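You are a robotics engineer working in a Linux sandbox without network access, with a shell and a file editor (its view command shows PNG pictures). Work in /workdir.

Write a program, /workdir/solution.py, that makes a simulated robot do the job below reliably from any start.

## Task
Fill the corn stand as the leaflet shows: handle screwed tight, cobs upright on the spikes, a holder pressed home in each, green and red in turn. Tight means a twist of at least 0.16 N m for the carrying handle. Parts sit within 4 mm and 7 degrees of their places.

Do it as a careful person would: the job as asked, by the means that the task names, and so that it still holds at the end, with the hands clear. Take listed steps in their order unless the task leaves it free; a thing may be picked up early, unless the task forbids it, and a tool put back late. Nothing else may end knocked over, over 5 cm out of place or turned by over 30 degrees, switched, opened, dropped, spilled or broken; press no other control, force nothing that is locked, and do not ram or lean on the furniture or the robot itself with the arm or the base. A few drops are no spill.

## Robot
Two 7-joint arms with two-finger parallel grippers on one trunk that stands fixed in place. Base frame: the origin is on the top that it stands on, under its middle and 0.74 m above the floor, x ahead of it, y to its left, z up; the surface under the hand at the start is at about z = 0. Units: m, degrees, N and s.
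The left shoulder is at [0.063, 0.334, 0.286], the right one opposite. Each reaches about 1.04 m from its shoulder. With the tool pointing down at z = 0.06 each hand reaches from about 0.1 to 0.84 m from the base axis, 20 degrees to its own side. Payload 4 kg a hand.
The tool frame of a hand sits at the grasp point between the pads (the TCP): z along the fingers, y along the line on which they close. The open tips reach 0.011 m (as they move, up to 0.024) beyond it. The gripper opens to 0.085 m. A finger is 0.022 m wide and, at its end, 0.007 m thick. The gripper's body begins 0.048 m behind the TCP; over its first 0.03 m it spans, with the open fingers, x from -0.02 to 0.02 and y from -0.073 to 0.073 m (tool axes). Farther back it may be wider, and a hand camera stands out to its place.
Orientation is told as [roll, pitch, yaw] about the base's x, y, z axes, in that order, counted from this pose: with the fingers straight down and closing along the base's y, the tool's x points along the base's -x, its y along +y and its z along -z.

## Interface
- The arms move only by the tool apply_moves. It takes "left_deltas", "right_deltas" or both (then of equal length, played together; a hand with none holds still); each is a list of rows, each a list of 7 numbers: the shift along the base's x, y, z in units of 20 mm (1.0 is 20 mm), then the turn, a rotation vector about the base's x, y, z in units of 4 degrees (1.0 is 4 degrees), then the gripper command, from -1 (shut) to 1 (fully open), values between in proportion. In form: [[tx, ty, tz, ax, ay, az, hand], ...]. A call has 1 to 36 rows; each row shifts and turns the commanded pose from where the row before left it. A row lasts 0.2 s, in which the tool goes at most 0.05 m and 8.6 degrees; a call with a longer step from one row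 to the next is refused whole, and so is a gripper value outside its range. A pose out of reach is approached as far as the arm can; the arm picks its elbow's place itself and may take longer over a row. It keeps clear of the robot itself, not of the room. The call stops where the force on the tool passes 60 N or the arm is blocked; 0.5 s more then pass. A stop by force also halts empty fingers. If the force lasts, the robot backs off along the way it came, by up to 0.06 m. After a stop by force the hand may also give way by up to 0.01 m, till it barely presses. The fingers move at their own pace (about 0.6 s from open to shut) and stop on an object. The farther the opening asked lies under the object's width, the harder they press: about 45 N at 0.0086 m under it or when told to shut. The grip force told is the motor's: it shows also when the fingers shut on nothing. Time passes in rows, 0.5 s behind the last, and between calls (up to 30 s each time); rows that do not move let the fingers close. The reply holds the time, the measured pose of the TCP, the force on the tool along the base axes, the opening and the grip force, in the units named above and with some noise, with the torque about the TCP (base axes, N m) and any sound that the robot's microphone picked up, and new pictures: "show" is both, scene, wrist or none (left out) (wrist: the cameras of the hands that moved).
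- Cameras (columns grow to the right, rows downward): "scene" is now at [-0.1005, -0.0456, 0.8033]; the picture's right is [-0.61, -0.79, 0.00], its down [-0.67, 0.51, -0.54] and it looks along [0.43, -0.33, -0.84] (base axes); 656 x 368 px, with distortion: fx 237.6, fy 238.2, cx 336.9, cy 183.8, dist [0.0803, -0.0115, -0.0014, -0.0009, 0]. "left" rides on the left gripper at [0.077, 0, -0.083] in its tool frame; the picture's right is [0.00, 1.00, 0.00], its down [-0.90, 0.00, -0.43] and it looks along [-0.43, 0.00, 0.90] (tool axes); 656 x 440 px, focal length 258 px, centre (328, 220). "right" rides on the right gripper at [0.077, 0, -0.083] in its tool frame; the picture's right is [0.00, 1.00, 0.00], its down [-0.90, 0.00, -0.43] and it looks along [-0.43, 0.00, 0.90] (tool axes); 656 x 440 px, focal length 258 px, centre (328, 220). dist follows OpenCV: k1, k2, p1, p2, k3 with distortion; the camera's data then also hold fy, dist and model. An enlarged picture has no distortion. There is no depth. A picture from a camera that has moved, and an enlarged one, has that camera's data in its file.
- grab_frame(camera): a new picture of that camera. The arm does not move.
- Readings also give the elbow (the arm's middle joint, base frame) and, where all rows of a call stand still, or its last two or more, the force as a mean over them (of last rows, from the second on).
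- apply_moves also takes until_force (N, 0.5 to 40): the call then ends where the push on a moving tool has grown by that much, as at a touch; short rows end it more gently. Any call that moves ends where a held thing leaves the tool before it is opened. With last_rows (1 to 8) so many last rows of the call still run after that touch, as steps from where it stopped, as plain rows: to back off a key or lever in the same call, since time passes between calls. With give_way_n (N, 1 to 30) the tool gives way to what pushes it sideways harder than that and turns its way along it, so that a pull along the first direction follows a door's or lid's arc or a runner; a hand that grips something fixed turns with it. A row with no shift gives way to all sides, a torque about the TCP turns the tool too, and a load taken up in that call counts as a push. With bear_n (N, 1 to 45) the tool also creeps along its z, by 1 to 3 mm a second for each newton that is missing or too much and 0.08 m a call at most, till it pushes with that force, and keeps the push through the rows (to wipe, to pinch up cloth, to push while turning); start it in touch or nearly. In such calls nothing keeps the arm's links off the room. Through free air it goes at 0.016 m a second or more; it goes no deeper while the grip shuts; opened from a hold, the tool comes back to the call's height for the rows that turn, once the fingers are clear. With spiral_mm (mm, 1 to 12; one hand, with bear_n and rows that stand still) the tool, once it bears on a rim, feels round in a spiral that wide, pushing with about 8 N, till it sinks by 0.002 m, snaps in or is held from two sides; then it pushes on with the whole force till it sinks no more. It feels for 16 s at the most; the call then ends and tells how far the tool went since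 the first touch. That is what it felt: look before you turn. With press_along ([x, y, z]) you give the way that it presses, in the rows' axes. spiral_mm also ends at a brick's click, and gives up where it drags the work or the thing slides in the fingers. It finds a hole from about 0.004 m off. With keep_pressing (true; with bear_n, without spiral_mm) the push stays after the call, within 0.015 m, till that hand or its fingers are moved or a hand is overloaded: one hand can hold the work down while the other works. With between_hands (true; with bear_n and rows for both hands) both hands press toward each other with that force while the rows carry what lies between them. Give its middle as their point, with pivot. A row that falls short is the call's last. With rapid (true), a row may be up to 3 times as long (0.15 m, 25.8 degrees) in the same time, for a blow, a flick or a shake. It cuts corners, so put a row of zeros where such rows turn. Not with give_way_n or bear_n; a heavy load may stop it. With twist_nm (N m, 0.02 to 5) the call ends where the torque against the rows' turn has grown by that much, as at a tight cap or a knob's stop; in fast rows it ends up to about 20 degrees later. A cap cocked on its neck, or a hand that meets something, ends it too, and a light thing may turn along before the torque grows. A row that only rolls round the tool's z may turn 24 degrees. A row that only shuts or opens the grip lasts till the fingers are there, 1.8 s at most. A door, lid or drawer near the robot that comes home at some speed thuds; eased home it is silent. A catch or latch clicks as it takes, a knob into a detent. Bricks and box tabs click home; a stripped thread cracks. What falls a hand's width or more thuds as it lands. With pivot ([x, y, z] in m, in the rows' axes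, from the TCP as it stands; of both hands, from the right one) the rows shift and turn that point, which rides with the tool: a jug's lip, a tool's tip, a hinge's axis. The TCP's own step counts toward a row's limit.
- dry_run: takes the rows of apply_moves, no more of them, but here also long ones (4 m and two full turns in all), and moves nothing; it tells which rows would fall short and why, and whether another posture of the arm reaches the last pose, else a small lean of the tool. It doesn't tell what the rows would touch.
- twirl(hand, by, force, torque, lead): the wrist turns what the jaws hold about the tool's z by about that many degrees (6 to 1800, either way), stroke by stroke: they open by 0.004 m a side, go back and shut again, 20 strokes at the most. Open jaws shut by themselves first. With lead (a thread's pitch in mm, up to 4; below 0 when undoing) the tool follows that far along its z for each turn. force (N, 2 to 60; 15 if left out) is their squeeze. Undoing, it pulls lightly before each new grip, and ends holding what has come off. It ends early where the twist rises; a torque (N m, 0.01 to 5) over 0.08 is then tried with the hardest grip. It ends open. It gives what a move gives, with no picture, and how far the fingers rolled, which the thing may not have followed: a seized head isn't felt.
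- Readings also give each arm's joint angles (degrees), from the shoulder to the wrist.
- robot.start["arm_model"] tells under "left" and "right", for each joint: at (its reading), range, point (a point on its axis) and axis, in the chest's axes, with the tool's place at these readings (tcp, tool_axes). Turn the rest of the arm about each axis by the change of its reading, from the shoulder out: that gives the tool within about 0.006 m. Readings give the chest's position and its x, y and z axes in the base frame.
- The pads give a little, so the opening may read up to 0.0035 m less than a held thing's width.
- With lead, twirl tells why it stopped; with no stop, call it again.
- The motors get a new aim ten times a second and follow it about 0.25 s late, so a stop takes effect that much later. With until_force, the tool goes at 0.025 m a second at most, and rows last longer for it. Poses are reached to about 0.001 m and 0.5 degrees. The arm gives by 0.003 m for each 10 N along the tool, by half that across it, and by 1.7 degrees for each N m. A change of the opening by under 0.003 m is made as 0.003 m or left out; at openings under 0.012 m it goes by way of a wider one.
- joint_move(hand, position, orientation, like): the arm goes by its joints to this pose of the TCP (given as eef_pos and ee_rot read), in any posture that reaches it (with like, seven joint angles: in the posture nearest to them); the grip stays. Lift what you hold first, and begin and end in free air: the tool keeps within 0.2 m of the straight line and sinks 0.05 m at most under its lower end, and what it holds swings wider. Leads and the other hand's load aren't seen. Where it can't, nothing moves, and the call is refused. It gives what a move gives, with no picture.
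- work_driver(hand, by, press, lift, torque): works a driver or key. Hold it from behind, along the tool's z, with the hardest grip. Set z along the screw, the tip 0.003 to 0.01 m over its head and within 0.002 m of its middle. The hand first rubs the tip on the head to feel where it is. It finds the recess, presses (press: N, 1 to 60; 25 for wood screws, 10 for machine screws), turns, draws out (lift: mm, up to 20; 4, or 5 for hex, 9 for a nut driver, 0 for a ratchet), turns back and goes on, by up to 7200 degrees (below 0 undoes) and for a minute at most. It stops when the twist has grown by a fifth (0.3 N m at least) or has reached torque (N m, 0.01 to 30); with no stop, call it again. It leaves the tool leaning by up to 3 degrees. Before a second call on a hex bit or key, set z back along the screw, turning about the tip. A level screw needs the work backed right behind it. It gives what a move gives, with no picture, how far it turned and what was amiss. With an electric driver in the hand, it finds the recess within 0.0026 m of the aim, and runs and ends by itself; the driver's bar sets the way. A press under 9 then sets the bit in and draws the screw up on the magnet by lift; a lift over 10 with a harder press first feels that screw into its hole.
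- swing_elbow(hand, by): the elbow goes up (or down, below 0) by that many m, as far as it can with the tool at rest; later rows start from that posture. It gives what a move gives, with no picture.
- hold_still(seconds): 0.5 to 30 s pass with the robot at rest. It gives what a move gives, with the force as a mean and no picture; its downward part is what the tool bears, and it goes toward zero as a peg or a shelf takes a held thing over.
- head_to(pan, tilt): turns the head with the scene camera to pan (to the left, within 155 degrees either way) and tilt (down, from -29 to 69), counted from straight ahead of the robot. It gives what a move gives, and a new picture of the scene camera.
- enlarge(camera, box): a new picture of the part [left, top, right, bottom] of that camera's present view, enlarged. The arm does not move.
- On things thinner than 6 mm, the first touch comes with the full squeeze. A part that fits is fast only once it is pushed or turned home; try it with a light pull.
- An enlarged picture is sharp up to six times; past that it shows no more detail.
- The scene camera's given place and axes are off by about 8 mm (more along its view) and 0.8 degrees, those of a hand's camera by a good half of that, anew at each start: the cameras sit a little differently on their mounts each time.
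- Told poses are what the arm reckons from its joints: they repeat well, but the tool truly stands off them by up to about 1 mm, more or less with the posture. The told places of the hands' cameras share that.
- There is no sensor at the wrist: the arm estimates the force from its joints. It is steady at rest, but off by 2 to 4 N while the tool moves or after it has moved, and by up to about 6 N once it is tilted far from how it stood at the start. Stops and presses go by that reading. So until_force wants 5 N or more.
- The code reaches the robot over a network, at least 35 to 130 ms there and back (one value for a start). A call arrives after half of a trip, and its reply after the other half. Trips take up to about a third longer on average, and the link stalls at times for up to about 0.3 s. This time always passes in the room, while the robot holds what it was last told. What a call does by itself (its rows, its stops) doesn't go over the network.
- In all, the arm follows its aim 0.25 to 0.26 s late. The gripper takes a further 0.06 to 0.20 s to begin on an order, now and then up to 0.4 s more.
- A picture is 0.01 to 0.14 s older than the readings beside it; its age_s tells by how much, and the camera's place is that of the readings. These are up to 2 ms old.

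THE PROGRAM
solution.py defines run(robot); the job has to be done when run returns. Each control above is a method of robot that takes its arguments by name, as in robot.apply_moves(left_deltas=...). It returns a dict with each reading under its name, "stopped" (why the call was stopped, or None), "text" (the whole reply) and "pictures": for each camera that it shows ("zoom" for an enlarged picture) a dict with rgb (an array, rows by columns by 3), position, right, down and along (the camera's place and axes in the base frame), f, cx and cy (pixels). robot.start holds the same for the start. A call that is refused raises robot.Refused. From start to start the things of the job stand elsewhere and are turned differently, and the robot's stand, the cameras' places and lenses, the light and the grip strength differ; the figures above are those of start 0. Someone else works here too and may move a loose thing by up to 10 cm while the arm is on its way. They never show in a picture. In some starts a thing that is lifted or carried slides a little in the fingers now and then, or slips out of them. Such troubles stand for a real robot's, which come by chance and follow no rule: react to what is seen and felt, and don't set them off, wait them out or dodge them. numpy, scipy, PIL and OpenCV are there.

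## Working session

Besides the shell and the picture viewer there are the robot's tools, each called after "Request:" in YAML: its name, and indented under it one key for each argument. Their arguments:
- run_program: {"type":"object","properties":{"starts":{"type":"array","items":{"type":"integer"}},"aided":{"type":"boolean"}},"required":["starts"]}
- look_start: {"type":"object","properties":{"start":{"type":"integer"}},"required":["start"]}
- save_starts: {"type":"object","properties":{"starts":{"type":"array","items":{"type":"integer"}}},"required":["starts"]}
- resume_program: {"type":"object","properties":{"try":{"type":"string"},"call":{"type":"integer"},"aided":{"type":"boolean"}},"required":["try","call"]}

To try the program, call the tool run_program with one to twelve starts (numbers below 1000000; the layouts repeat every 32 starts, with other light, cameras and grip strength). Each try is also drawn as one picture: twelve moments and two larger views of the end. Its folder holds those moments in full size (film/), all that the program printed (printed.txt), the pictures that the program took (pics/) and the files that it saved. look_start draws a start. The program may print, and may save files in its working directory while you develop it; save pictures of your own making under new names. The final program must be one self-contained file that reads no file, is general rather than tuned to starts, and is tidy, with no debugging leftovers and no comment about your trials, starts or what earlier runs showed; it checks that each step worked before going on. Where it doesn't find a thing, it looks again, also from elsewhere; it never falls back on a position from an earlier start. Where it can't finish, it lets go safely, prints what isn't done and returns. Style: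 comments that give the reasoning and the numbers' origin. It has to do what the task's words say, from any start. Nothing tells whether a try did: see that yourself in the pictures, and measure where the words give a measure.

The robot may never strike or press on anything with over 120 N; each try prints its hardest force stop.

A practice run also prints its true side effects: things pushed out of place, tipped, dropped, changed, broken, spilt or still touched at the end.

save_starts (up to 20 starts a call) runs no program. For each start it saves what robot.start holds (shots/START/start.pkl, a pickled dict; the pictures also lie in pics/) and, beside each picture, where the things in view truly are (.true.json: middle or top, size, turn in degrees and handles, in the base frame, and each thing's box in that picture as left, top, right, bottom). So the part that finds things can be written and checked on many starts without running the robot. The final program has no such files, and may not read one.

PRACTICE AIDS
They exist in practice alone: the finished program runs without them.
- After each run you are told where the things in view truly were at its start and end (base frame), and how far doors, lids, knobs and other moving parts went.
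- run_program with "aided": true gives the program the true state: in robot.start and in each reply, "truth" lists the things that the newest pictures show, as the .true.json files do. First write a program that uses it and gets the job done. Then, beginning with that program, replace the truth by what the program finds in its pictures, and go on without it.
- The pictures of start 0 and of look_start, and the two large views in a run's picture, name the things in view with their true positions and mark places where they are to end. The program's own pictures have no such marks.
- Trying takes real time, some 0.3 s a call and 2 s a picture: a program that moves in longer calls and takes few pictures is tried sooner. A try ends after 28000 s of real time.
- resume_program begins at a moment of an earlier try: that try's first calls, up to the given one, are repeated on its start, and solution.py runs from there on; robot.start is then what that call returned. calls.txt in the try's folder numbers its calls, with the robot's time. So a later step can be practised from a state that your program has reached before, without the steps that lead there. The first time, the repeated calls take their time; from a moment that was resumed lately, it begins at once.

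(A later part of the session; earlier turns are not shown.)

View /tmp/lay.png

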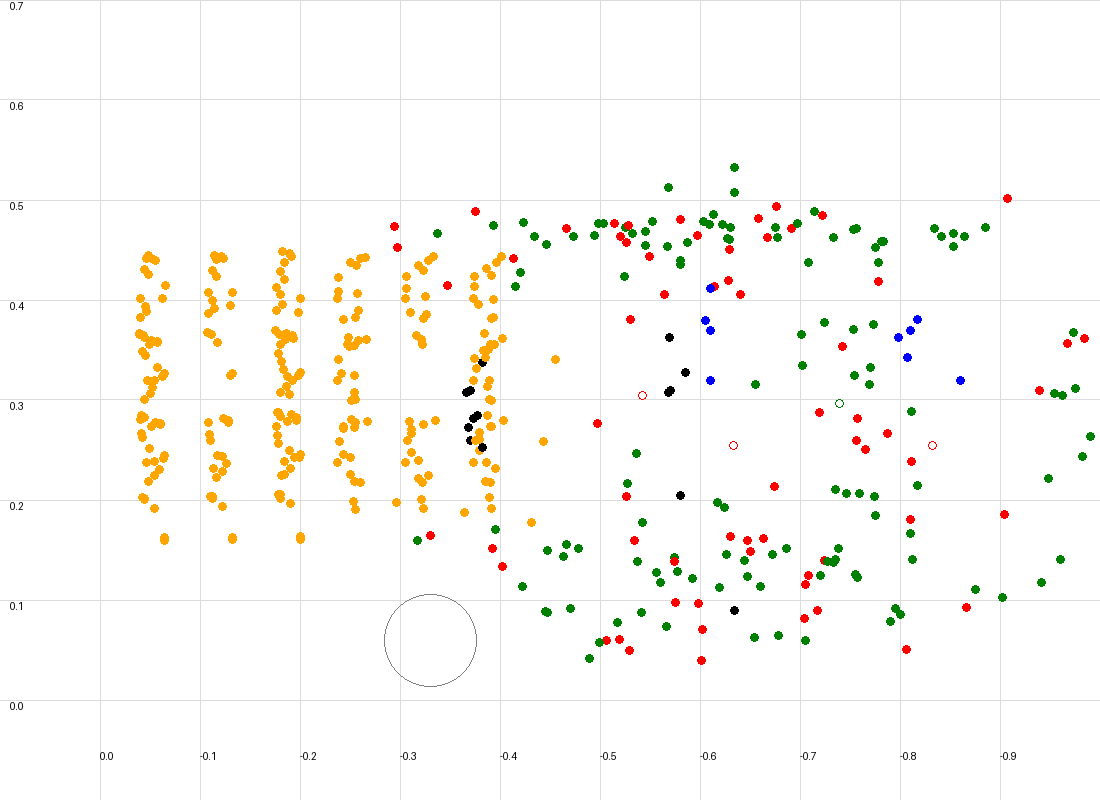

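```bash
cd /workdir; mkdir -p dev; cat > dev/base.py <<'E'
import numpy as np, cv2, pickle
from scipy.spatial.transform import Rotation as Rot
R0=np.diag([-1.,1.,-1.])
def rot(rpy): return Rot.from_euler('xyz',rpy,degrees=True).as_matrix()@R0
def rpy(R): return Rot.from_matrix(R@R0).as_euler('xyz',degrees=True)
class B:
    def __init__(s,robot):
        s.r=robot; s.last=robot.start; s.g={h:(1.0 if robot.start[h+'_opening']>0.083 else -1.0 if robot.start[h+'_gripper_force']>5 else robot.start[h+'_opening']/0.0425-1) for h in('left','right')}; s.n=0
    def pose(s,h): return np.array(s.last[h+'_eef_pos']),rot(s.last[h+'_ee_rot'])
    def show(s,h,tag=''):
        l=s.last; print(tag,'t',l['t'],l[h+'_eef_pos'],l[h+'_ee_rot'],'F',l[h+'_ft_force'],'T',l[h+'_torque'],'op',l[h+'_opening'],l[h+'_gripper_force'],'q',l[h+'_joint angles'],l['stopped'],{k:v for k,v in l.items() if 'sound' in k})
    def go(s,h,p=None,R=None,g=None,step=0.045,ang=8,**kw):
        p0,Ra=s.pose(h)
        p=p0 if p is None else np.array(p,float); R=Ra if R is None else R
        if g is not None: s.g[h]=g
        rv=Rot.from_matrix(R@Ra.T).as_rotvec(degrees=True)
        n=int(max(1,np.ceil(np.linalg.norm(p-p0)/step),np.ceil(np.linalg.norm(rv)/ang)))
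        rows=[[*((p-p0)/n/0.02),*(rv/n/4),s.g[h]]]*n
        s.last=s.r.apply_moves(**{h+'_deltas':[[float(x) for x in r] for r in rows]},**kw); s.show(h,'go')
        return s.last
    def pic(s,c,box=None):
        r=s.r.grab_frame(camera=c) if box is None else s.r.enlarge(camera=c,box=[int(b) for b in box])
        p=list(r['pictures'].values())[0]
        return p
def proj(c,P):
    d=np.asarray(P)-c['position']; z=d@c['along']
    return np.stack([c['cx']+c['f']*(d@c['right'])/z,c['cy']+c['f']*(d@c['down'])/z],-1)
def boxat(c,P,w):
    u,v=proj(c,P); h=w*440/656
    u=np.clip(u,w/2,656-w/2); v=np.clip(v,h/2,440-h/2)
    return [u-w/2,v-h/2,u+w/2,v+h/2]
E
cat dev/base.py > solution.py; cat >> solution.py <<'E'
def run(robot):
    b=B(robot)
    b.go('left',[0.35,0.2,0.35])
    r=robot.enlarge(camera='scene',box=[190,60,380,190]); print(r['text']); print({k:v for k,v in r['pictures']['zoom'].items() if k!='rgb'}, r['pictures']['zoom']['rgb'].shape)
    b.go('right',[0.15,-0.63,0.25])
    b.go('right',[0.2,-0.63,0.09]); print(b.last['text'])
    c=b.pic('right'); z=b.pic('right',boxat(c,[0.164,-0.63,0.01],164)); print({k:v for k,v in z.items() if k!='rgb'},z['rgb'].shape)
    b.pic('right',boxat(c,[0.14,-0.724,0.01],164))
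    b.go('right',[0.2,-0.6,0.25])
    b.go('right',[0.37,-0.61,0.23])
    c=b.pic('right'); b.pic('right',boxat(c,[0.34,-0.61,0.05],250))
    b.go('right',[0.38,-0.382,0.23])
    b.go('right',[0.38,-0.382,0.14])
    c=b.pic('right'); b.pic('right',boxat(c,[0.338,-0.382,0.02],110)); b.pic('right',boxat(c,[0.338,-0.382,0.02],420))
    b.go('right',[0.34,-0.15,0.15])
    c=b.pic('right'); b.pic('right',boxat(c,[0.279,-0.187,0.06],164))
    b.go('right',[0.42,-0.42,0.2],rot([0,-30,0]))
    c=b.pic('right')
    b.pic('right',[130,20,530,290])
E
```

```text
(no output)
```

Request:
run_program:
  starts: [0]
  aided: true

```text
start 0: the program ran to its end; ended at 21 s after 22 calls; force stops 0; side effects: none; picture: runs/003_start0/film.png
truly, at the start (base frame, m): corn stand middle [0.338, -0.382, 0.02], turned -5.0 degrees; corn cob middle [0.192, -0.054, 0.038], turned -88.0 degrees; corn cob middle [0.194, -0.122, 0.038], turned -48.0 degrees; corn cob middle [0.197, -0.19, 0.038], turned -8.0 degrees; corn cob middle [0.274, -0.051, 0.038], turned 32.0 degrees; corn cob middle [0.279, -0.187, 0.038], turned 72.0 degrees; corn cob middle [0.356, -0.049, 0.038], turned 112.0 degrees; corn cob middle [0.358, -0.117, 0.038], turned 152.0 degrees; corn cob middle [0.361, -0.185, 0.038], turned -168.0 degrees; carrying handle middle [0.37, -0.61, 0.101], turned 90.0 degrees; green corn holder middle [0.078, -0.517, 0.01], turned -102.0 degrees; green corn holder middle [0.171, -0.395, 0.01], turned -7.0 degrees; green corn holder middle [0.479, -0.603, 0.01], turned -100.0 degrees; green corn holder middle [0.089, -0.445, 0.01], turned -148.0 degrees; red corn holder middle [0.164, -0.63, 0.01], turned -171.0 degrees; red corn holder middle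 [0.14, -0.724, 0.01], turned 161.0 degrees
truly, at the end (base frame, m): corn stand middle [0.338, -0.382, 0.02], turned -5.0 degrees; corn cob middle [0.192, -0.054, 0.038], turned -88.0 degrees; corn cob middle [0.194, -0.122, 0.038], turned -48.0 degrees; corn cob middle [0.197, -0.19, 0.038], turned -8.0 degrees; corn cob middle [0.274, -0.051, 0.038], turned 32.0 degrees; corn cob middle [0.279, -0.187, 0.038], turned 72.0 degrees; corn cob middle [0.356, -0.049, 0.038], turned 112.0 degrees; corn cob middle [0.358, -0.117, 0.038], turned 152.0 degrees; corn cob middle [0.361, -0.185, 0.038], turned -168.0 degrees; carrying handle middle [0.37, -0.61, 0.101], turned 90.0 degrees; green corn holder middle [0.171, -0.395, 0.01], turned -7.0 degrees; green corn holder middle [0.479, -0.603, 0.01], turned -100.0 degrees; red corn holder middle [0.164, -0.63, 0.01], turned -171.0 degrees; red corn holder middle [0.14, -0.724, 0.01], turned 161.0 degrees; red corn holder middle [0.159, -0.302, 0.01], turned -115.0 degrees; corn leaflet middle [0.585, -0.312, 0.133], turned -94.0 degrees
 'down': array([-0.6704,  0.5135, -0.5357]), 'along': array([ 0.4253, -0.3258, -0.8444]), 'f': 699.3, 'cx': 474.6, 'cy': 354.7, 'age_s': 0.03} (373, 656, 3)
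go t 5.0 [0.1493, -0.6305, 0.2508] [0.0, 0.1, 0.1] F [-0.3, -1.5, 1.0] T [0.19, -0.12, -0.14] op 0.0851 0.0 q [-73.7, 4.7, -0.2, 112.7, 0.1, 62.5, -106.4] None {}
go t 6.4 [0.2006, -0.6299, 0.0894] [0.1, 0.2, 0.2] F [0.7, -1.3, 0.6] T [0.09, 0.07, -0.12] op 0.0851 0.0 q [-66.8, 24.3, -2.3, 125.2, 2.1, 30.8, -116.9] None {}
t: 6.4
left_eef_pos: [0.3508, 0.1993, 0.3495]
left_ee_rot: [0.0, 0.0, 0.0]
left_ft_force: [1.0, 0.7, -0.9]
left_torque: [0.0, 0.33, -0.21]
left_opening: 0.0851
left_gripper_force: 0.0
left_joint angles: [7.3, 1.6, -17.1, 97.1, 0.5, 81.3, 155.5]
left_elbow: [0.0709, 0.3341, 0.7061]
right_eef_pos: [0.2006, -0.6299, 0.0894]
right_ee_rot: [0.1, 0.2, 0.2]
right_ft_force: [0.7, -1.3, 0.6]
right_torque: [0.09, 0.07, -0.12]
right_opening: 0.0851
right_gripper_force: 0.0
right_joint angles: [-66.8, 24.3, -2.3, 125.2, 2.1, 30.8, -116.9]
right_elbow: [0.1231, -0.491, 0.67]
right joints allow a turn about the tool's z of: [130.0, -360.0]
chest position: [0.0001, -0.0001, 0.2857]
chest axes: [[1.0, 0.0, 0.0], [0.0, 1.0, 0.0], [0.0, 0.0, 1.0]]
head pan, tilt: [-37.5, 57.6]
{'position': array([ 0.1236, -0.6301,  0.1727]), 'right': array([-3.6e-03,  1.0e+00, -8.0e-04]), 'down': array([0.9028, 0.0036, 0.4301]), 'along': array([ 4.301e-01,  8.000e-04, -9.029e-01]), 'f': 1030.6, 'cx': 328.0, 'cy': 432.0, 'age_s': 0.013} (440, 656, 3)
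go t 8.8 [0.2007, -0.6, 0.2491] [0.0, 0.1, 0.1] F [0.5, -1.1, 0.7] T [0.06, 0.02, -0.1] op 0.0851 0.1 q [-63.8, 3.7, -1.3, 114.1, 0.2, 62.2, -117.4] None {}
go t 10.9 [0.3694, -0.6092, 0.2301] [-0.1, 0.1, 0.1] F [-0.3, 0.1, 0.2] T [-0.13, -0.15, -0.07] op 0.0851 0.1 q [-49.0, 19.5, -9.2, 98.0, 3.5, 62.9, -141.2] None {}
go t 13.6 [0.3809, -0.3826, 0.2305] [-0.1, 0.0, 0.1] F [-0.5, -1.3, 1.6] T [0.11, -0.13, -0.04] op 0.0851 0.1 q [-26.5, 8.7, -19.4, 113.0, 3.4, 58.9, -174.3] None {}
go t 14.9 [0.3802, -0.3824, 0.1401] [-0.1, 0.1, 0.2] F [0.8, -1.2, 0.9] T [0.14, -0.06, -0.04] op 0.0851 0.1 q [-17.6, 17.2, -10.0, 122.6, 4.6, 40.6, -175.3] None {}
go t 17.5 [0.3396, -0.149, 0.1496] [-0.4, 0.0, 0.1] F [-1.0, -1.3, -0.5] T [0.1, -0.09, -0.09] op 0.0851 0.1 q [82.3, 27.2, 67.2, 122.1, -32.1, 51.5, -176.1] None {}
go t 20.4 [0.4202, -0.4195, 0.2002] [0.4, -29.8, -0.1] F [1.7, -0.3, 0.5] T [0.03, 0.07, -0.06] op 0.0851 0.3 q [77.2, -7.1, 99.2, 138.1, -20.4, 14.2, -137.7] None {}
```

```bash
cd /workdir; ls -R runs/003_start0 | head -60; cat runs/003_start0/calls.txt | cut -c1-200; cat > dev/mont.py <<'E'
import sys
from PIL import Image, ImageDraw
out=sys.argv[1]; cols=int(sys.argv[2]); fs=sys.argv[3:]
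ims=[Image.open(f).convert('RGB') for f in fs]
w=max(i.width for i in ims);h=max(i.height for i in ims)
W=Image.new('RGB',(w*cols,h*((len(ims)+cols-1)//cols)))
for k,i in enumerate(ims):
    ImageDraw.Draw(i).text((3,3),fs[k].split('/')[-1],fill='cyan'); W.paste(i,(w*(k%cols),h*(k//cols)))
if W.width>1400: W=W.resize((1400,W.height*1400//W.width),Image.LANCZOS)
W.save(out)
E
python3 dev/mont.py /tmp/a.png 2 runs/003_start0/pics/*zoom*.png
```

```text
runs/003_start0:
calls.txt
film
film.png
pics
printed.txt
solution.py

runs/003_start0/film:
00_0s.png
01_0s.png
02_5s.png
03_5s.png
04_5s.png
05_11s.png
06_11s.png
07_17s.png
08_17s.png
09_17s.png
10_21s.png
11_21s.png

runs/003_start0/pics:
000_left.json
000_left.png
000_right.json
000_right.png
000_scene.json
000_scene.png
002_zoom.json
002_zoom.png
006_right.json
006_right.png
007_zoom.json
007_zoom.png
008_zoom.json
008_zoom.png
012_right.json
012_right.png
013_zoom.json
013_zoom.png
016_right.json
016_right.png
017_zoom.json
017_zoom.png
018_zoom.json
018_zoom.png
021_right.json
021_right.png
022_zoom.json
022_zoom.png
024_right.json
024_right.png
025_zoom.json
025_zoom.png
1 3.0 s apply_moves
2 3.1 s enlarge
3 5.0 s apply_moves
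4 6.4 s apply_moves
5 6.5 s grab_frame
6 6.6 s enlarge
7 6.7 s enlarge
8 8.8 s apply_moves
9 10.9 s apply_moves
10 11.0 s grab_frame
11 11.1 s enlarge
12 13.6 s apply_moves
13 14.9 s apply_moves
14 15.0 s grab_frame
15 15.1 s enlarge
16 15.2 s enlarge
17 17.5 s apply_moves
18 17.6 s grab_frame
19 17.6 s enlarge
20 20.4 s apply_moves
21 20.4 s grab_frame
22 20.5 s enlarge
```

View /tmp/a.png

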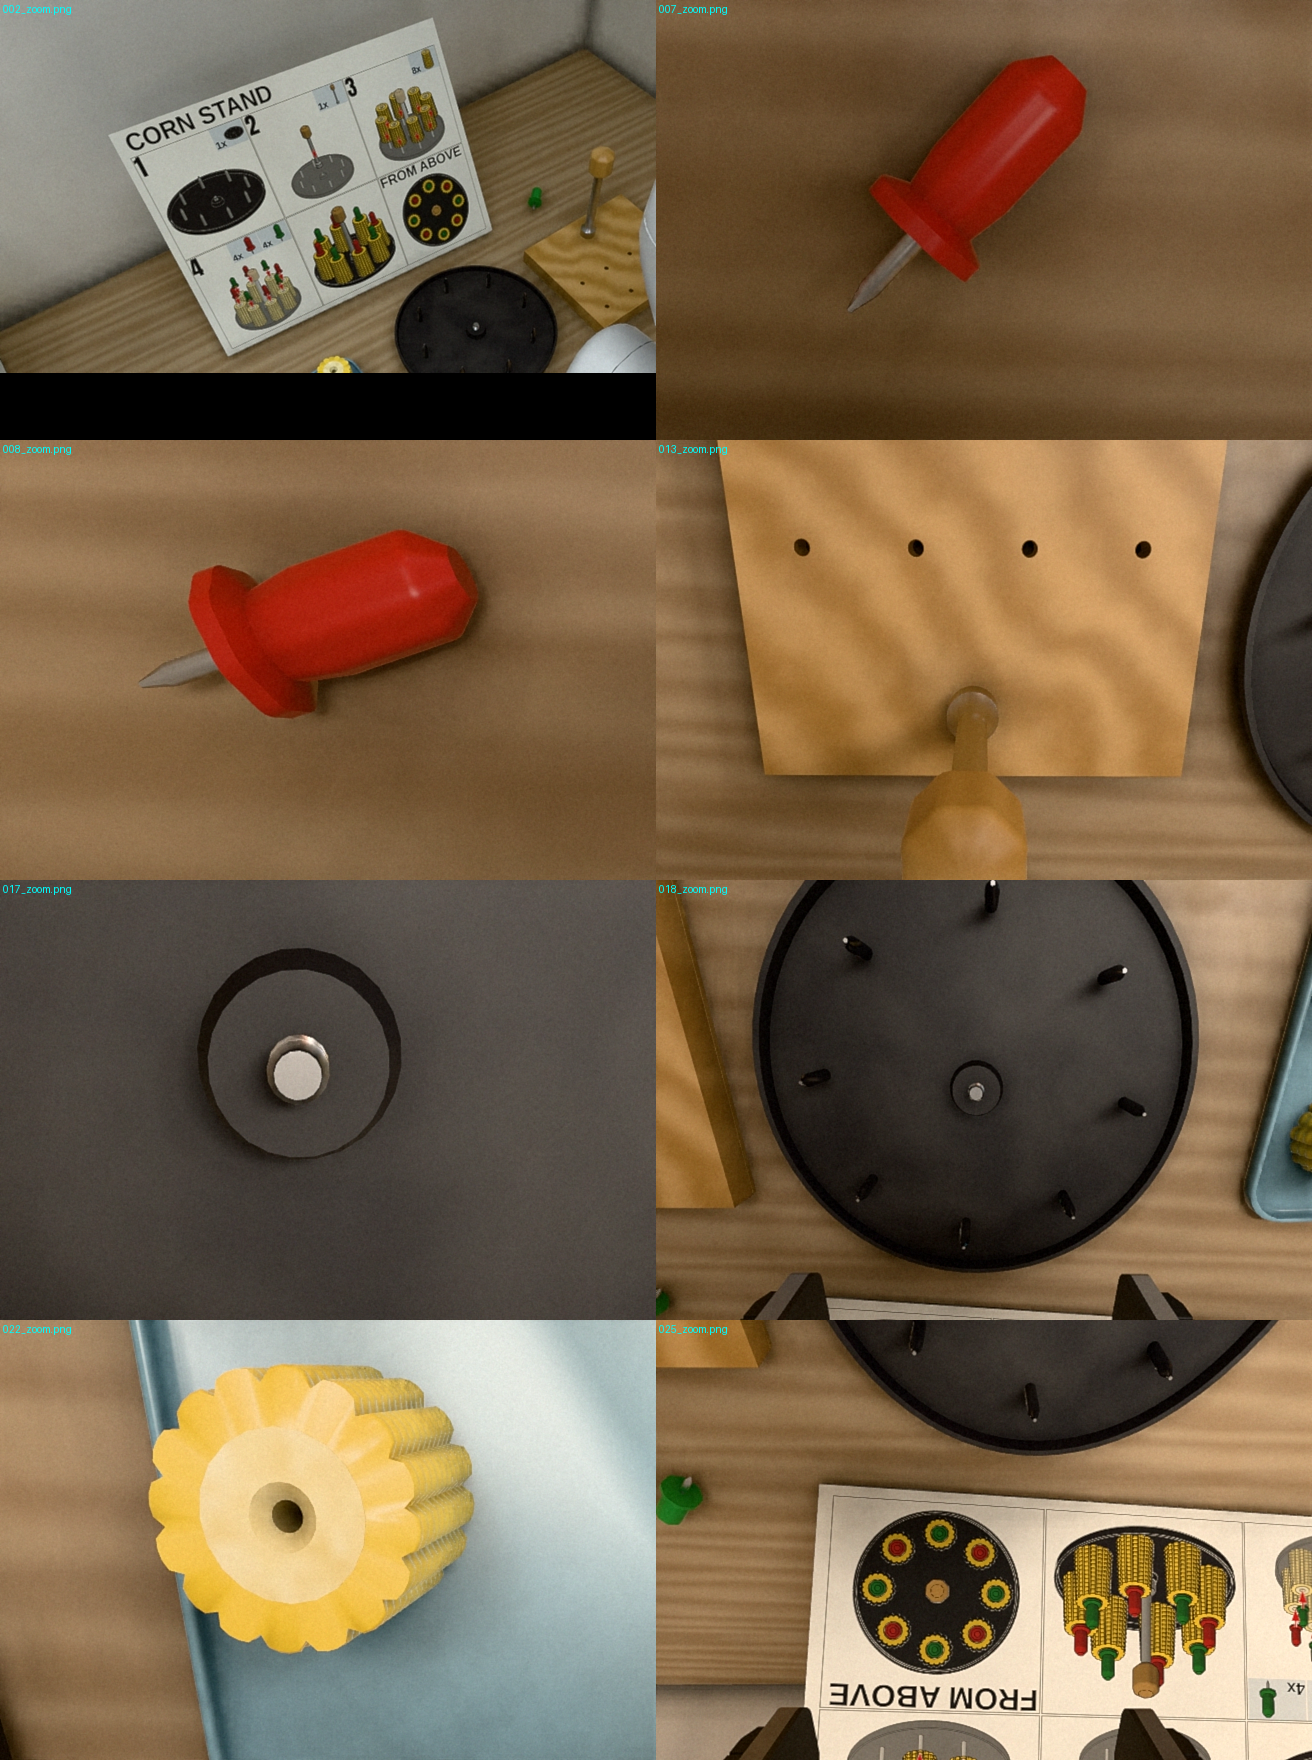

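```bash
cd /workdir; cat >> dev/base.py <<'E'

def rotv(axis,deg): return Rot.from_rotvec(np.asarray(axis,float)*np.radians(deg)).as_matrix()
class Arm:
    def __init__(s,start,h):
        m=start['arm_model'][h]; C=np.array(start['chest axes']).T; c=np.array(start['chest position'])
        s.at=np.array(m['at']); s.rng=np.array(m['range']); s.pt=np.array(m['point'])@C.T+c
        s.ax=np.array(m['axis'])@C.T; s.ax/=np.linalg.norm(s.ax,axis=1)[:,None]
        s.tcp=C@np.array(m['tcp'])+c; s.T=C@np.array(m['tool_axes']).T
    def fk(s,q):
        R=np.eye(3);t=np.zeros(3);P=[];A=[]
        for i in range(7):
            P.append(R@s.pt[i]+t);A.append(R@s.ax[i])
            Ri=rotv(s.ax[i],q[i]-s.at[i]); t=t+R@(s.pt[i]-Ri@s.pt[i]); R=R@Ri
        return R@s.tcp+t,R@s.T,np.array(P),np.array(A)
    def ik(s,p,R,q0):
        q=np.array(q0,float); q[2]=0; idx=[0,1,3,4,5,6]
        for it in range(100):
            pp,RR,P,A=s.fk(q)
            e=np.r_[p-pp,0.3*Rot.from_matrix(R@RR.T).as_rotvec()]
            if np.linalg.norm(e)<1e-4: break
            J=np.vstack([np.cross(A,pp-P).T,0.3*A.T])[:,idx]
            d=np.degrees(np.linalg.solve(J.T@J+1e-4*np.eye(6),J.T@e)); q[idx]+=d/max(1,abs(d).max()/20)
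        q=(q+180)%360-180
        return q if np.linalg.norm(e)<1e-3 and (q>s.rng[:,0]).all() and (q<s.rng[:,1]).all() else None
def tool(az,tilt,camup=True):
    """az: direction (deg) from the TCP towards the wrist; tilt from the vertical"""
    a=np.radians(az);t=np.radians(tilt); u=np.array([np.cos(a),np.sin(a),0]); Z=np.array([0,0,1.])
    z=-(u*np.sin(t)+Z*np.cos(t)); x=(-u*np.cos(t)+Z*np.sin(t))*(1 if camup else -1)
    return np.c_[x,np.cross(z,x),z]
def jm(b,h,p,R):
    A=Arm(b.r.start,h) if 'arm_model' in b.r.start else b.arms[h]; p=np.array(p,float); q0=np.array(b.last[h+'_joint angles'])
    w=p-0.31*R[:,2]-A.pt[0]; az=np.degrees(np.arctan2(w[1],w[0]))*(1 if h=='right' else -1)
    S=[A.ik(p,R,[az,20,0,100,a,c,d]) for a in(-90,0,90) for c in(60,-60) for d in(-90,90)]
    S=[q for q in S if q is not None]
    q=min(S,key=lambda q:np.abs(q-q0).sum())
    b.last=b.r.joint_move(hand=h,position=p.tolist(),orientation=rpy(R).tolist(),like=q.tolist()); print('want',p,rpy(R).round(1),q.round(1)); b.show(h,'jm')
E
python3 - <<'E'
import sys; sys.path.insert(0,'dev')
from base import *
np.set_printoptions(precision=4,suppress=True)
for s in (0,1,5):
  st=pickle.load(open(f'shots/{s}/start.pkl','rb'))
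  for h in('right','left'):
    A=Arm(st,h); print(h,st['chest position'],st[h+'_joint angles']); 
    for x in A.fk(np.zeros(7)): print(x)
    if s: break
E
grep -h -o '"name": "[a-z ]*"' shots/*/pics/*.true.json | sort | uniq -c
```

```text
right [0.0001, -0.0001, 0.2857] [-84.3, 5.0, 6.2, 95.4, -0.4, 79.7, -89.4]
[ 0.0603 -0.3288  1.3304]
[[-1.     -0.0001  0.0002]
 [ 0.0001 -1.     -0.    ]
 [ 0.0002 -0.      1.    ]]
[[ 0.0601 -0.3301  0.1574]
 [ 0.0601 -0.3354  0.2857]
 [ 0.0601 -0.3419  0.4961]
 [ 0.0601 -0.3355  0.7065]
 [ 0.0602 -0.3291  0.915 ]
 [ 0.0603 -0.3289  1.0209]
 [ 0.0603 -0.3287  1.1883]]
[[ 0.      0.      1.    ]
 [ 0.0001  1.      0.    ]
 [-0.     -0.     -1.    ]
 [ 0.0001  1.      0.    ]
 [-0.0001  0.0001 -1.    ]
 [ 0.0001  1.      0.    ]
 [-0.0002  0.     -1.    ]]
left [0.0001, -0.0001, 0.2857] [34.6, 47.9, -15.5, 35.8, 11.6, 97.3, 136.3]
[0.0601 0.3287 1.3303]
[[-1.     -0.     -0.    ]
 [ 0.     -1.      0.0001]
 [-0.      0.0001  1.    ]]
[[0.0601 0.3299 0.1574]
 [0.0602 0.3353 0.2857]
 [0.0601 0.3416 0.4961]
 [0.0601 0.3353 0.7064]
 [0.0601 0.3289 0.9148]
 [0.06   0.3287 1.0208]
 [0.0601 0.3286 1.1883]]
[[ 0.      0.     -1.    ]
 [ 0.0001  1.      0.    ]
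 [-0.0001  0.0001  1.    ]
 [-0.      1.     -0.    ]
 [ 0.      0.0001  1.    ]
 [ 0.      1.     -0.0001]
 [-0.      0.0001  1.    ]]
right [0.0001, -0.0001, 0.2858] [23.6, 18.8, 57.2, 100.2, -16.8, 70.2, -142.0]
[ 0.0602 -0.3287  1.3304]
[[-1.      0.0006  0.0001]
 [-0.0006 -1.     -0.0001]
 [ 0.0001 -0.0001  1.    ]]
[[ 0.0602 -0.3301  0.1575]
 [ 0.0603 -0.3354  0.2858]
 [ 0.0602 -0.3418  0.4962]
 [ 0.0602 -0.3355  0.7066]
 [ 0.0601 -0.3291  0.915 ]
 [ 0.0601 -0.3289  1.0209]
 [ 0.0601 -0.3287  1.1884]]
[[ 0.      0.      1.    ]
 [-0.0003  1.      0.    ]
 [ 0.0001 -0.     -1.    ]
 [-0.0005  1.      0.    ]
 [ 0.      0.0001 -1.    ]
 [-0.0005  1.      0.0001]
 [-0.0001  0.0001 -1.    ]]
right [0.0, 0.0001, 0.2857] [-76.2, 25.8, 19.7, 85.4, -9.0, 70.4, -82.9]
[ 0.0601 -0.3285  1.3304]
[[-1.      0.0004 -0.    ]
 [-0.0004 -1.      0.0001]
 [-0.      0.0001  1.    ]]
[[ 0.0601 -0.3299  0.1574]
 [ 0.0602 -0.3352  0.2857]
 [ 0.0601 -0.3417  0.4961]
 [ 0.0601 -0.3352  0.7065]
 [ 0.0601 -0.3289  0.915 ]
 [ 0.0601 -0.3287  1.0209]
 [ 0.0601 -0.3285  1.1883]]
[[ 0.      0.      1.    ]
 [-0.0004  1.      0.    ]
 [ 0.0001  0.     -1.    ]
 [-0.0003  1.      0.    ]
 [ 0.     -0.     -1.    ]
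 [-0.0003  1.     -0.    ]
 [ 0.     -0.0001 -1.    ]]
     96 "name": "carrying handle"
    768 "name": "corn cob"
     96 "name": "corn stand"
    375 "name": "green corn holder"
    201 "name": "red corn holder"
```

```bash
cd /workdir; cat dev/base.py > solution.py; cat >> solution.py <<'E'
def run(robot):
    b=B(robot)
    b.go('left',[0.35,0.2,0.35])
    S=np.array([0.338,-0.382,0.02])
    def view(T,yaw,tilt,d):
        # camera looks at T from distance d, tool tilted
        R=tool(yaw,tilt); al=R@np.array([-0.43,0,0.903]); cam=np.array(T)-d*al
        jm(b,'right',cam-R@np.array([0.077,0,-0.083]),R)
    for yaw in (180,90,-90):
        view(S,yaw,0,0.27); c=b.pic('right',[188,126,468,314])
    view(S,-90,25,0.3); c=b.pic('right',[188,126,468,314])
    view(S,90,40,0.25); c=b.pic('right',[160,107,496,333])
    jm(b,'right',[0.37,-0.42,0.2],tool(90,60))
    # side view of the handle
    jm(b,'right',[0.37,-0.46,0.14],tool(90,95))
    c=b.pic('right'); b.pic('right',boxat(c,[0.37,-0.61,0.16],130)); b.pic('right',boxat(c,[0.37,-0.61,0.04],130))
    jm(b,'right',[0.37,-0.3,0.3],tool(90,60))
    # the other gripper from two sides
    jm(b,'right',[0.35,-0.1,0.42],tool(-90,90))
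    b.go('left',None,None,g=-0.3); b.last=robot.hold_still(seconds=1)
    c=b.pic('right'); b.pic('right',boxat(c,[0.35,0.2,0.46],330))
    b.go('left',None,rot([0,0,90]))
    c=b.pic('right'); b.pic('right',boxat(c,[0.35,0.2,0.46],330))
    b.go('left',None,None,g=0.35); b.last=robot.hold_still(seconds=1)
    b.pic('right',boxat(c,[0.35,0.2,0.46],330))
    print(b.last['text'])
E
```

```text
(no output)
```

Request:
run_program:
  starts: [0]
  aided: true

```text
start 0: the program ran to its end; ended at 97 s after 28 calls; force stops 0; side effects: none; picture: runs/004_start0/film.png
truly, at the start (base frame, m): corn stand middle [0.338, -0.382, 0.02], turned -5.0 degrees; corn cob middle [0.192, -0.054, 0.038], turned -88.0 degrees; corn cob middle [0.194, -0.122, 0.038], turned -48.0 degrees; corn cob middle [0.197, -0.19, 0.038], turned -8.0 degrees; corn cob middle [0.274, -0.051, 0.038], turned 32.0 degrees; corn cob middle [0.279, -0.187, 0.038], turned 72.0 degrees; corn cob middle [0.356, -0.049, 0.038], turned 112.0 degrees; corn cob middle [0.358, -0.117, 0.038], turned 152.0 degrees; corn cob middle [0.361, -0.185, 0.038], turned -168.0 degrees; carrying handle middle [0.37, -0.61, 0.101], turned 90.0 degrees; green corn holder middle [0.078, -0.517, 0.01], turned -102.0 degrees; green corn holder middle [0.171, -0.395, 0.01], turned -7.0 degrees; green corn holder middle [0.479, -0.603, 0.01], turned -100.0 degrees; green corn holder middle [0.089, -0.445, 0.01], turned -148.0 degrees; red corn holder middle [0.164, -0.63, 0.01], turned -171.0 degrees; red corn holder middle [0.14, -0.724, 0.01], turned 161.0 degrees
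truly, at the end (base frame, m): corn stand middle [0.338, -0.382, 0.02], turned -5.0 degrees; corn cob middle [0.192, -0.054, 0.038], turned -88.0 degrees; corn cob middle [0.194, -0.122, 0.038], turned -48.0 degrees; corn cob middle [0.197, -0.19, 0.038], turned -8.0 degrees; corn cob middle [0.274, -0.051, 0.038], turned 32.0 degrees; corn cob middle [0.279, -0.187, 0.038], turned 72.0 degrees; corn cob middle [0.356, -0.049, 0.038], turned 112.0 degrees; corn cob middle [0.358, -0.117, 0.038], turned 152.0 degrees; corn cob middle [0.361, -0.185, 0.038], turned -168.0 degrees; carrying handle middle [0.37, -0.61, 0.101], turned 90.0 degrees; green corn holder middle [0.171, -0.395, 0.01], turned -7.0 degrees; green corn holder middle [0.479, -0.603, 0.01], turned -100.0 degrees; red corn holder middle [0.14, -0.724, 0.01], turned 161.0 degrees; red corn holder middle [0.159, -0.302, 0.01], turned -115.0 degrees; fried chicken round middle [0.38, 0.174, 0.013], turned 75.0 degrees; fried chicken round middle [0.31, 0.174, 0.013], turned 8.0 degrees
27.5, 1.0, 122.6, 34.9, 61.6, -152.6] None {}
want [ 0.37 -0.42  0.2 ] [-0. 60. 90.] [  29.7   32.5    0.   122.7   51.5   74.  -157.8]
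jm t 42.7 [0.37, -0.4204, 0.1994] [0.4, 59.8, 90.1] F [-0.7, -0.1, -1.8] T [-0.14, 0.17, -0.13] op 0.0851 0.1 q [30.7, 32.5, 1.7, 122.6, 50.9, 73.3, -156.8] None {}
want [ 0.37 -0.46  0.14] [180.  85. -90.] [ 29.8  70.7   0.  116.5  59.9  91.4 173.8]
jm t 60.1 [0.37, -0.46, 0.1401] [-179.8, 84.8, -89.6] F [-0.6, 0.0, -0.6] T [0.03, 0.27, -0.19] op 0.0851 0.0 q [29.4, 70.9, -0.5, 116.6, 60.2, 91.9, 173.3] None {}
want [ 0.37 -0.3   0.3 ] [-0. 60. 90.] [  43.7   27.2    0.   103.6   39.1   97.3 -146.5]
jm t 77.2 [0.3698, -0.3002, 0.2999] [0.3, 59.9, 90.1] F [-1.5, -0.6, -1.1] T [-0.04, 0.09, -0.18] op 0.0851 0.0 q [44.4, 27.1, 1.2, 103.6, 38.8, 97.0, -146.0] None {}
solution.py:86: UserWarning: Gimbal lock detected. Setting third angle to zero since it is not possible to uniquely determine all angles.
  jm(b,'right',[0.35,-0.1,0.42],tool(-90,90))
want [ 0.35 -0.1   0.42] [90. 90.  0.] [-15.5  18.3   0.  129.2 103.1 -98.3 -31.5]
jm t 87.8 [0.3506, -0.1, 0.4202] [99.9, 90.0, 9.6] F [1.0, -1.2, -0.9] T [0.17, 0.13, 0.39] op 0.0851 0.0 q [-15.4, 18.2, 0.2, 129.3, 103.0, -98.2, -31.4] None {}
go t 89.2 [0.3507, 0.1999, 0.3489] [0.0, 0.0, 0.0] F [0.9, -0.1, -1.2] T [0.01, 0.19, -0.04] op 0.03 0.1 q [7.3, 1.6, -17.0, 97.2, 0.5, 81.3, 155.6] None {}
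go t 93.9 [0.35, 0.1995, 0.3496] [0.0, -0.1, 90.1] F [1.6, -0.6, -0.5] T [0.09, 0.45, -0.09] op 0.03 0.1 q [9.2, 1.5, -15.3, 97.2, 0.5, 81.3, 65.3] None {}
go t 95.0 [0.3501, 0.1995, 0.3495] [-0.1, -0.1, 90.0] F [1.2, -0.9, -0.4] T [0.13, 0.38, -0.09] op 0.0578 0.1 q [9.2, 1.5, -15.4, 97.3, 0.5, 81.3, 65.4] None {}
t: 96.6
left_eef_pos: [0.3501, 0.1995, 0.3495]
left_ee_rot: [-0.1, -0.1, 90.0]
left_ft_force: [1.4, -0.7, -0.4]
left_mean force: [1.32, -0.64, -0.38]
left_torque: [0.1, 0.42, -0.1]
left_opening: 0.0578
left_gripper_force: 0.1
left_joint angles: [9.2, 1.5, -15.4, 97.3, 0.5, 81.3, 65.4]
left_elbow: [0.07, 0.3342, 0.7072]
right_eef_pos: [0.3505, -0.1, 0.4202]
right_ee_rot: [108.2, 90.0, 17.9]
right_ft_force: [1.1, -1.1, -0.9]
right_mean force: [1.04, -1.17, -0.91]
right_torque: [0.17, 0.13, 0.42]
right_opening: 0.0851
right_gripper_force: 0.0
right_joint angles: [-15.4, 18.2, 0.2, 129.3, 103.0, -98.2, -31.4]
right_elbow: [0.185, -0.3699, 0.6859]
chest position: [0.0001, -0.0001, 0.2857]
chest axes: [[1.0, 0.0, 0.0], [0.0, 1.0, 0.0], [0.0, 0.0, 1.0]]
head pan, tilt: [-37.5, 57.6]
```

```bash
cd /workdir; cat runs/004_start0/printed.txt | head -16; ls runs/004_start0/pics/*.png;  python3 dev/mont.py /tmp/a.png 2 $(ls runs/004_start0/pics/*.png | tail -8)
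```

```text
go t 2.4 [0.3497, 0.1996, 0.3492] [-0.1, 0.0, 0.0] F [1.6, 0.2, -1.0] T [0.02, 0.42, 0.0] op 0.0851 0.0 q [7.2, 1.4, -17.1, 97.4, 0.4, 81.2, 155.6] None {}
want [ 0.3771  -0.382    0.18081] [  0.   0. 180.] [ -9.5  11.6   0.  119.6  -0.   48.7   9.5]
jm t 8.2 [0.3769, -0.3813, 0.1806] [0.3, -0.1, 180.0] F [1.0, -0.8, 1.4] T [0.07, 0.02, -0.12] op 0.0851 0.0 q [-11.3, 11.8, -2.5, 119.6, 1.1, 48.6, 8.1] None {}
want [ 0.338   -0.4211   0.18081] [ 0.  0. 90.] [-18.4   8.2   0.  124.1  -0.   47.6 -71.6]
jm t 13.1 [0.3381, -0.421, 0.1806] [-0.1, 0.3, 90.3] F [0.4, -0.9, 0.4] T [0.07, 0.05, -0.04] op 0.0851 0.1 q [-14.7, 8.1, 3.8, 124.4, -0.4, 47.4, -71.0] None {}
want [ 0.338   -0.3429   0.18081] [  0.   0. -90.] [ -2.9   6.5   0.  126.3  -0.   47.2  92.9]
jm t 22.3 [0.3379, -0.3434, 0.1806] [-0.2, 0.0, -90.1] F [0.2, -1.7, -0.4] T [0.31, 0.08, -0.19] op 0.0851 0.1 q [-4.5, 6.7, -1.6, 126.1, 0.2, 47.4, 92.7] None {}
want [ 0.338      -0.41428197  0.21227138] [  0.  25. -90.] [-38.   14.9   0.  114.5 -21.1  68.  138.9]
jm t 25.5 [0.3383, -0.4144, 0.2123] [0.1, 25.0, -90.0] F [0.2, 1.3, 0.2] T [-0.18, 0.09, 0.11] op 0.0851 0.0 q [-38.0, 14.9, 0.0, 114.5, -21.2, 67.9, 139.0] None {}
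want [ 0.338      -0.31360642  0.14895787] [-0. 40. 90.] [  37.6   27.6    0.   122.4   35.2   62.1 -153.4]
jm t 41.0 [0.3378, -0.3136, 0.149] [0.2, 39.8, 90.4] F [-1.0, -0.7, -1.3] T [-0.07, -0.13, -0.12] op 0.0851 0.1 q [38.3, 27.5, 1.0, 122.6, 34.9, 61.6, -152.6] None {}
want [ 0.37 -0.42  0.2 ] [-0. 60. 90.] [  29.7   32.5    0.   122.7   51.5   74.  -157.8]
jm t 42.7 [0.37, -0.4204, 0.1994] [0.4, 59.8, 90.1] F [-0.7, -0.1, -1.8] T [-0.14, 0.17, -0.13] op 0.0851 0.1 q [30.7, 32.5, 1.7, 122.6, 50.9, 73.3, -156.8] None {}
want [ 0.37 -0.46  0.14] [180.  85. -90.] [ 29.8  70.7   0.  116.5  59.9  91.4 173.8]
jm t 60.1 [0.37, -0.46, 0.1401] [-179.8, 84.8, -89.6] F [-0.6, 0.0, -0.6] T [0.03, 0.27, -0.19] op 0.0851 0.0 q [29.4, 70.9, -0.5, 116.6, 60.2, 91.9, 173.3] None {}
want [ 0.37 -0.3   0.3 ] [-0. 60. 90.] [  43.7   27.2    0.   103.6   39.1   97.3 -146.5]
runs/004_start0/pics/000_left.png
runs/004_start0/pics/000_right.png
runs/004_start0/pics/000_scene.png
runs/004_start0/pics/004_zoom.png
runs/004_start0/pics/006_zoom.png
runs/004_start0/pics/010_zoom.png
runs/004_start0/pics/012_zoom.png
runs/004_start0/pics/015_zoom.png
runs/004_start0/pics/019_right.png
runs/004_start0/pics/020_zoom.png
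runs/004_start0/pics/021_zoom.png
runs/004_start0/pics/028_right.png
runs/004_start0/pics/029_zoom.png
runs/004_start0/pics/032_right.png
runs/004_start0/pics/033_zoom.png
runs/004_start0/pics/036_zoom.png
```

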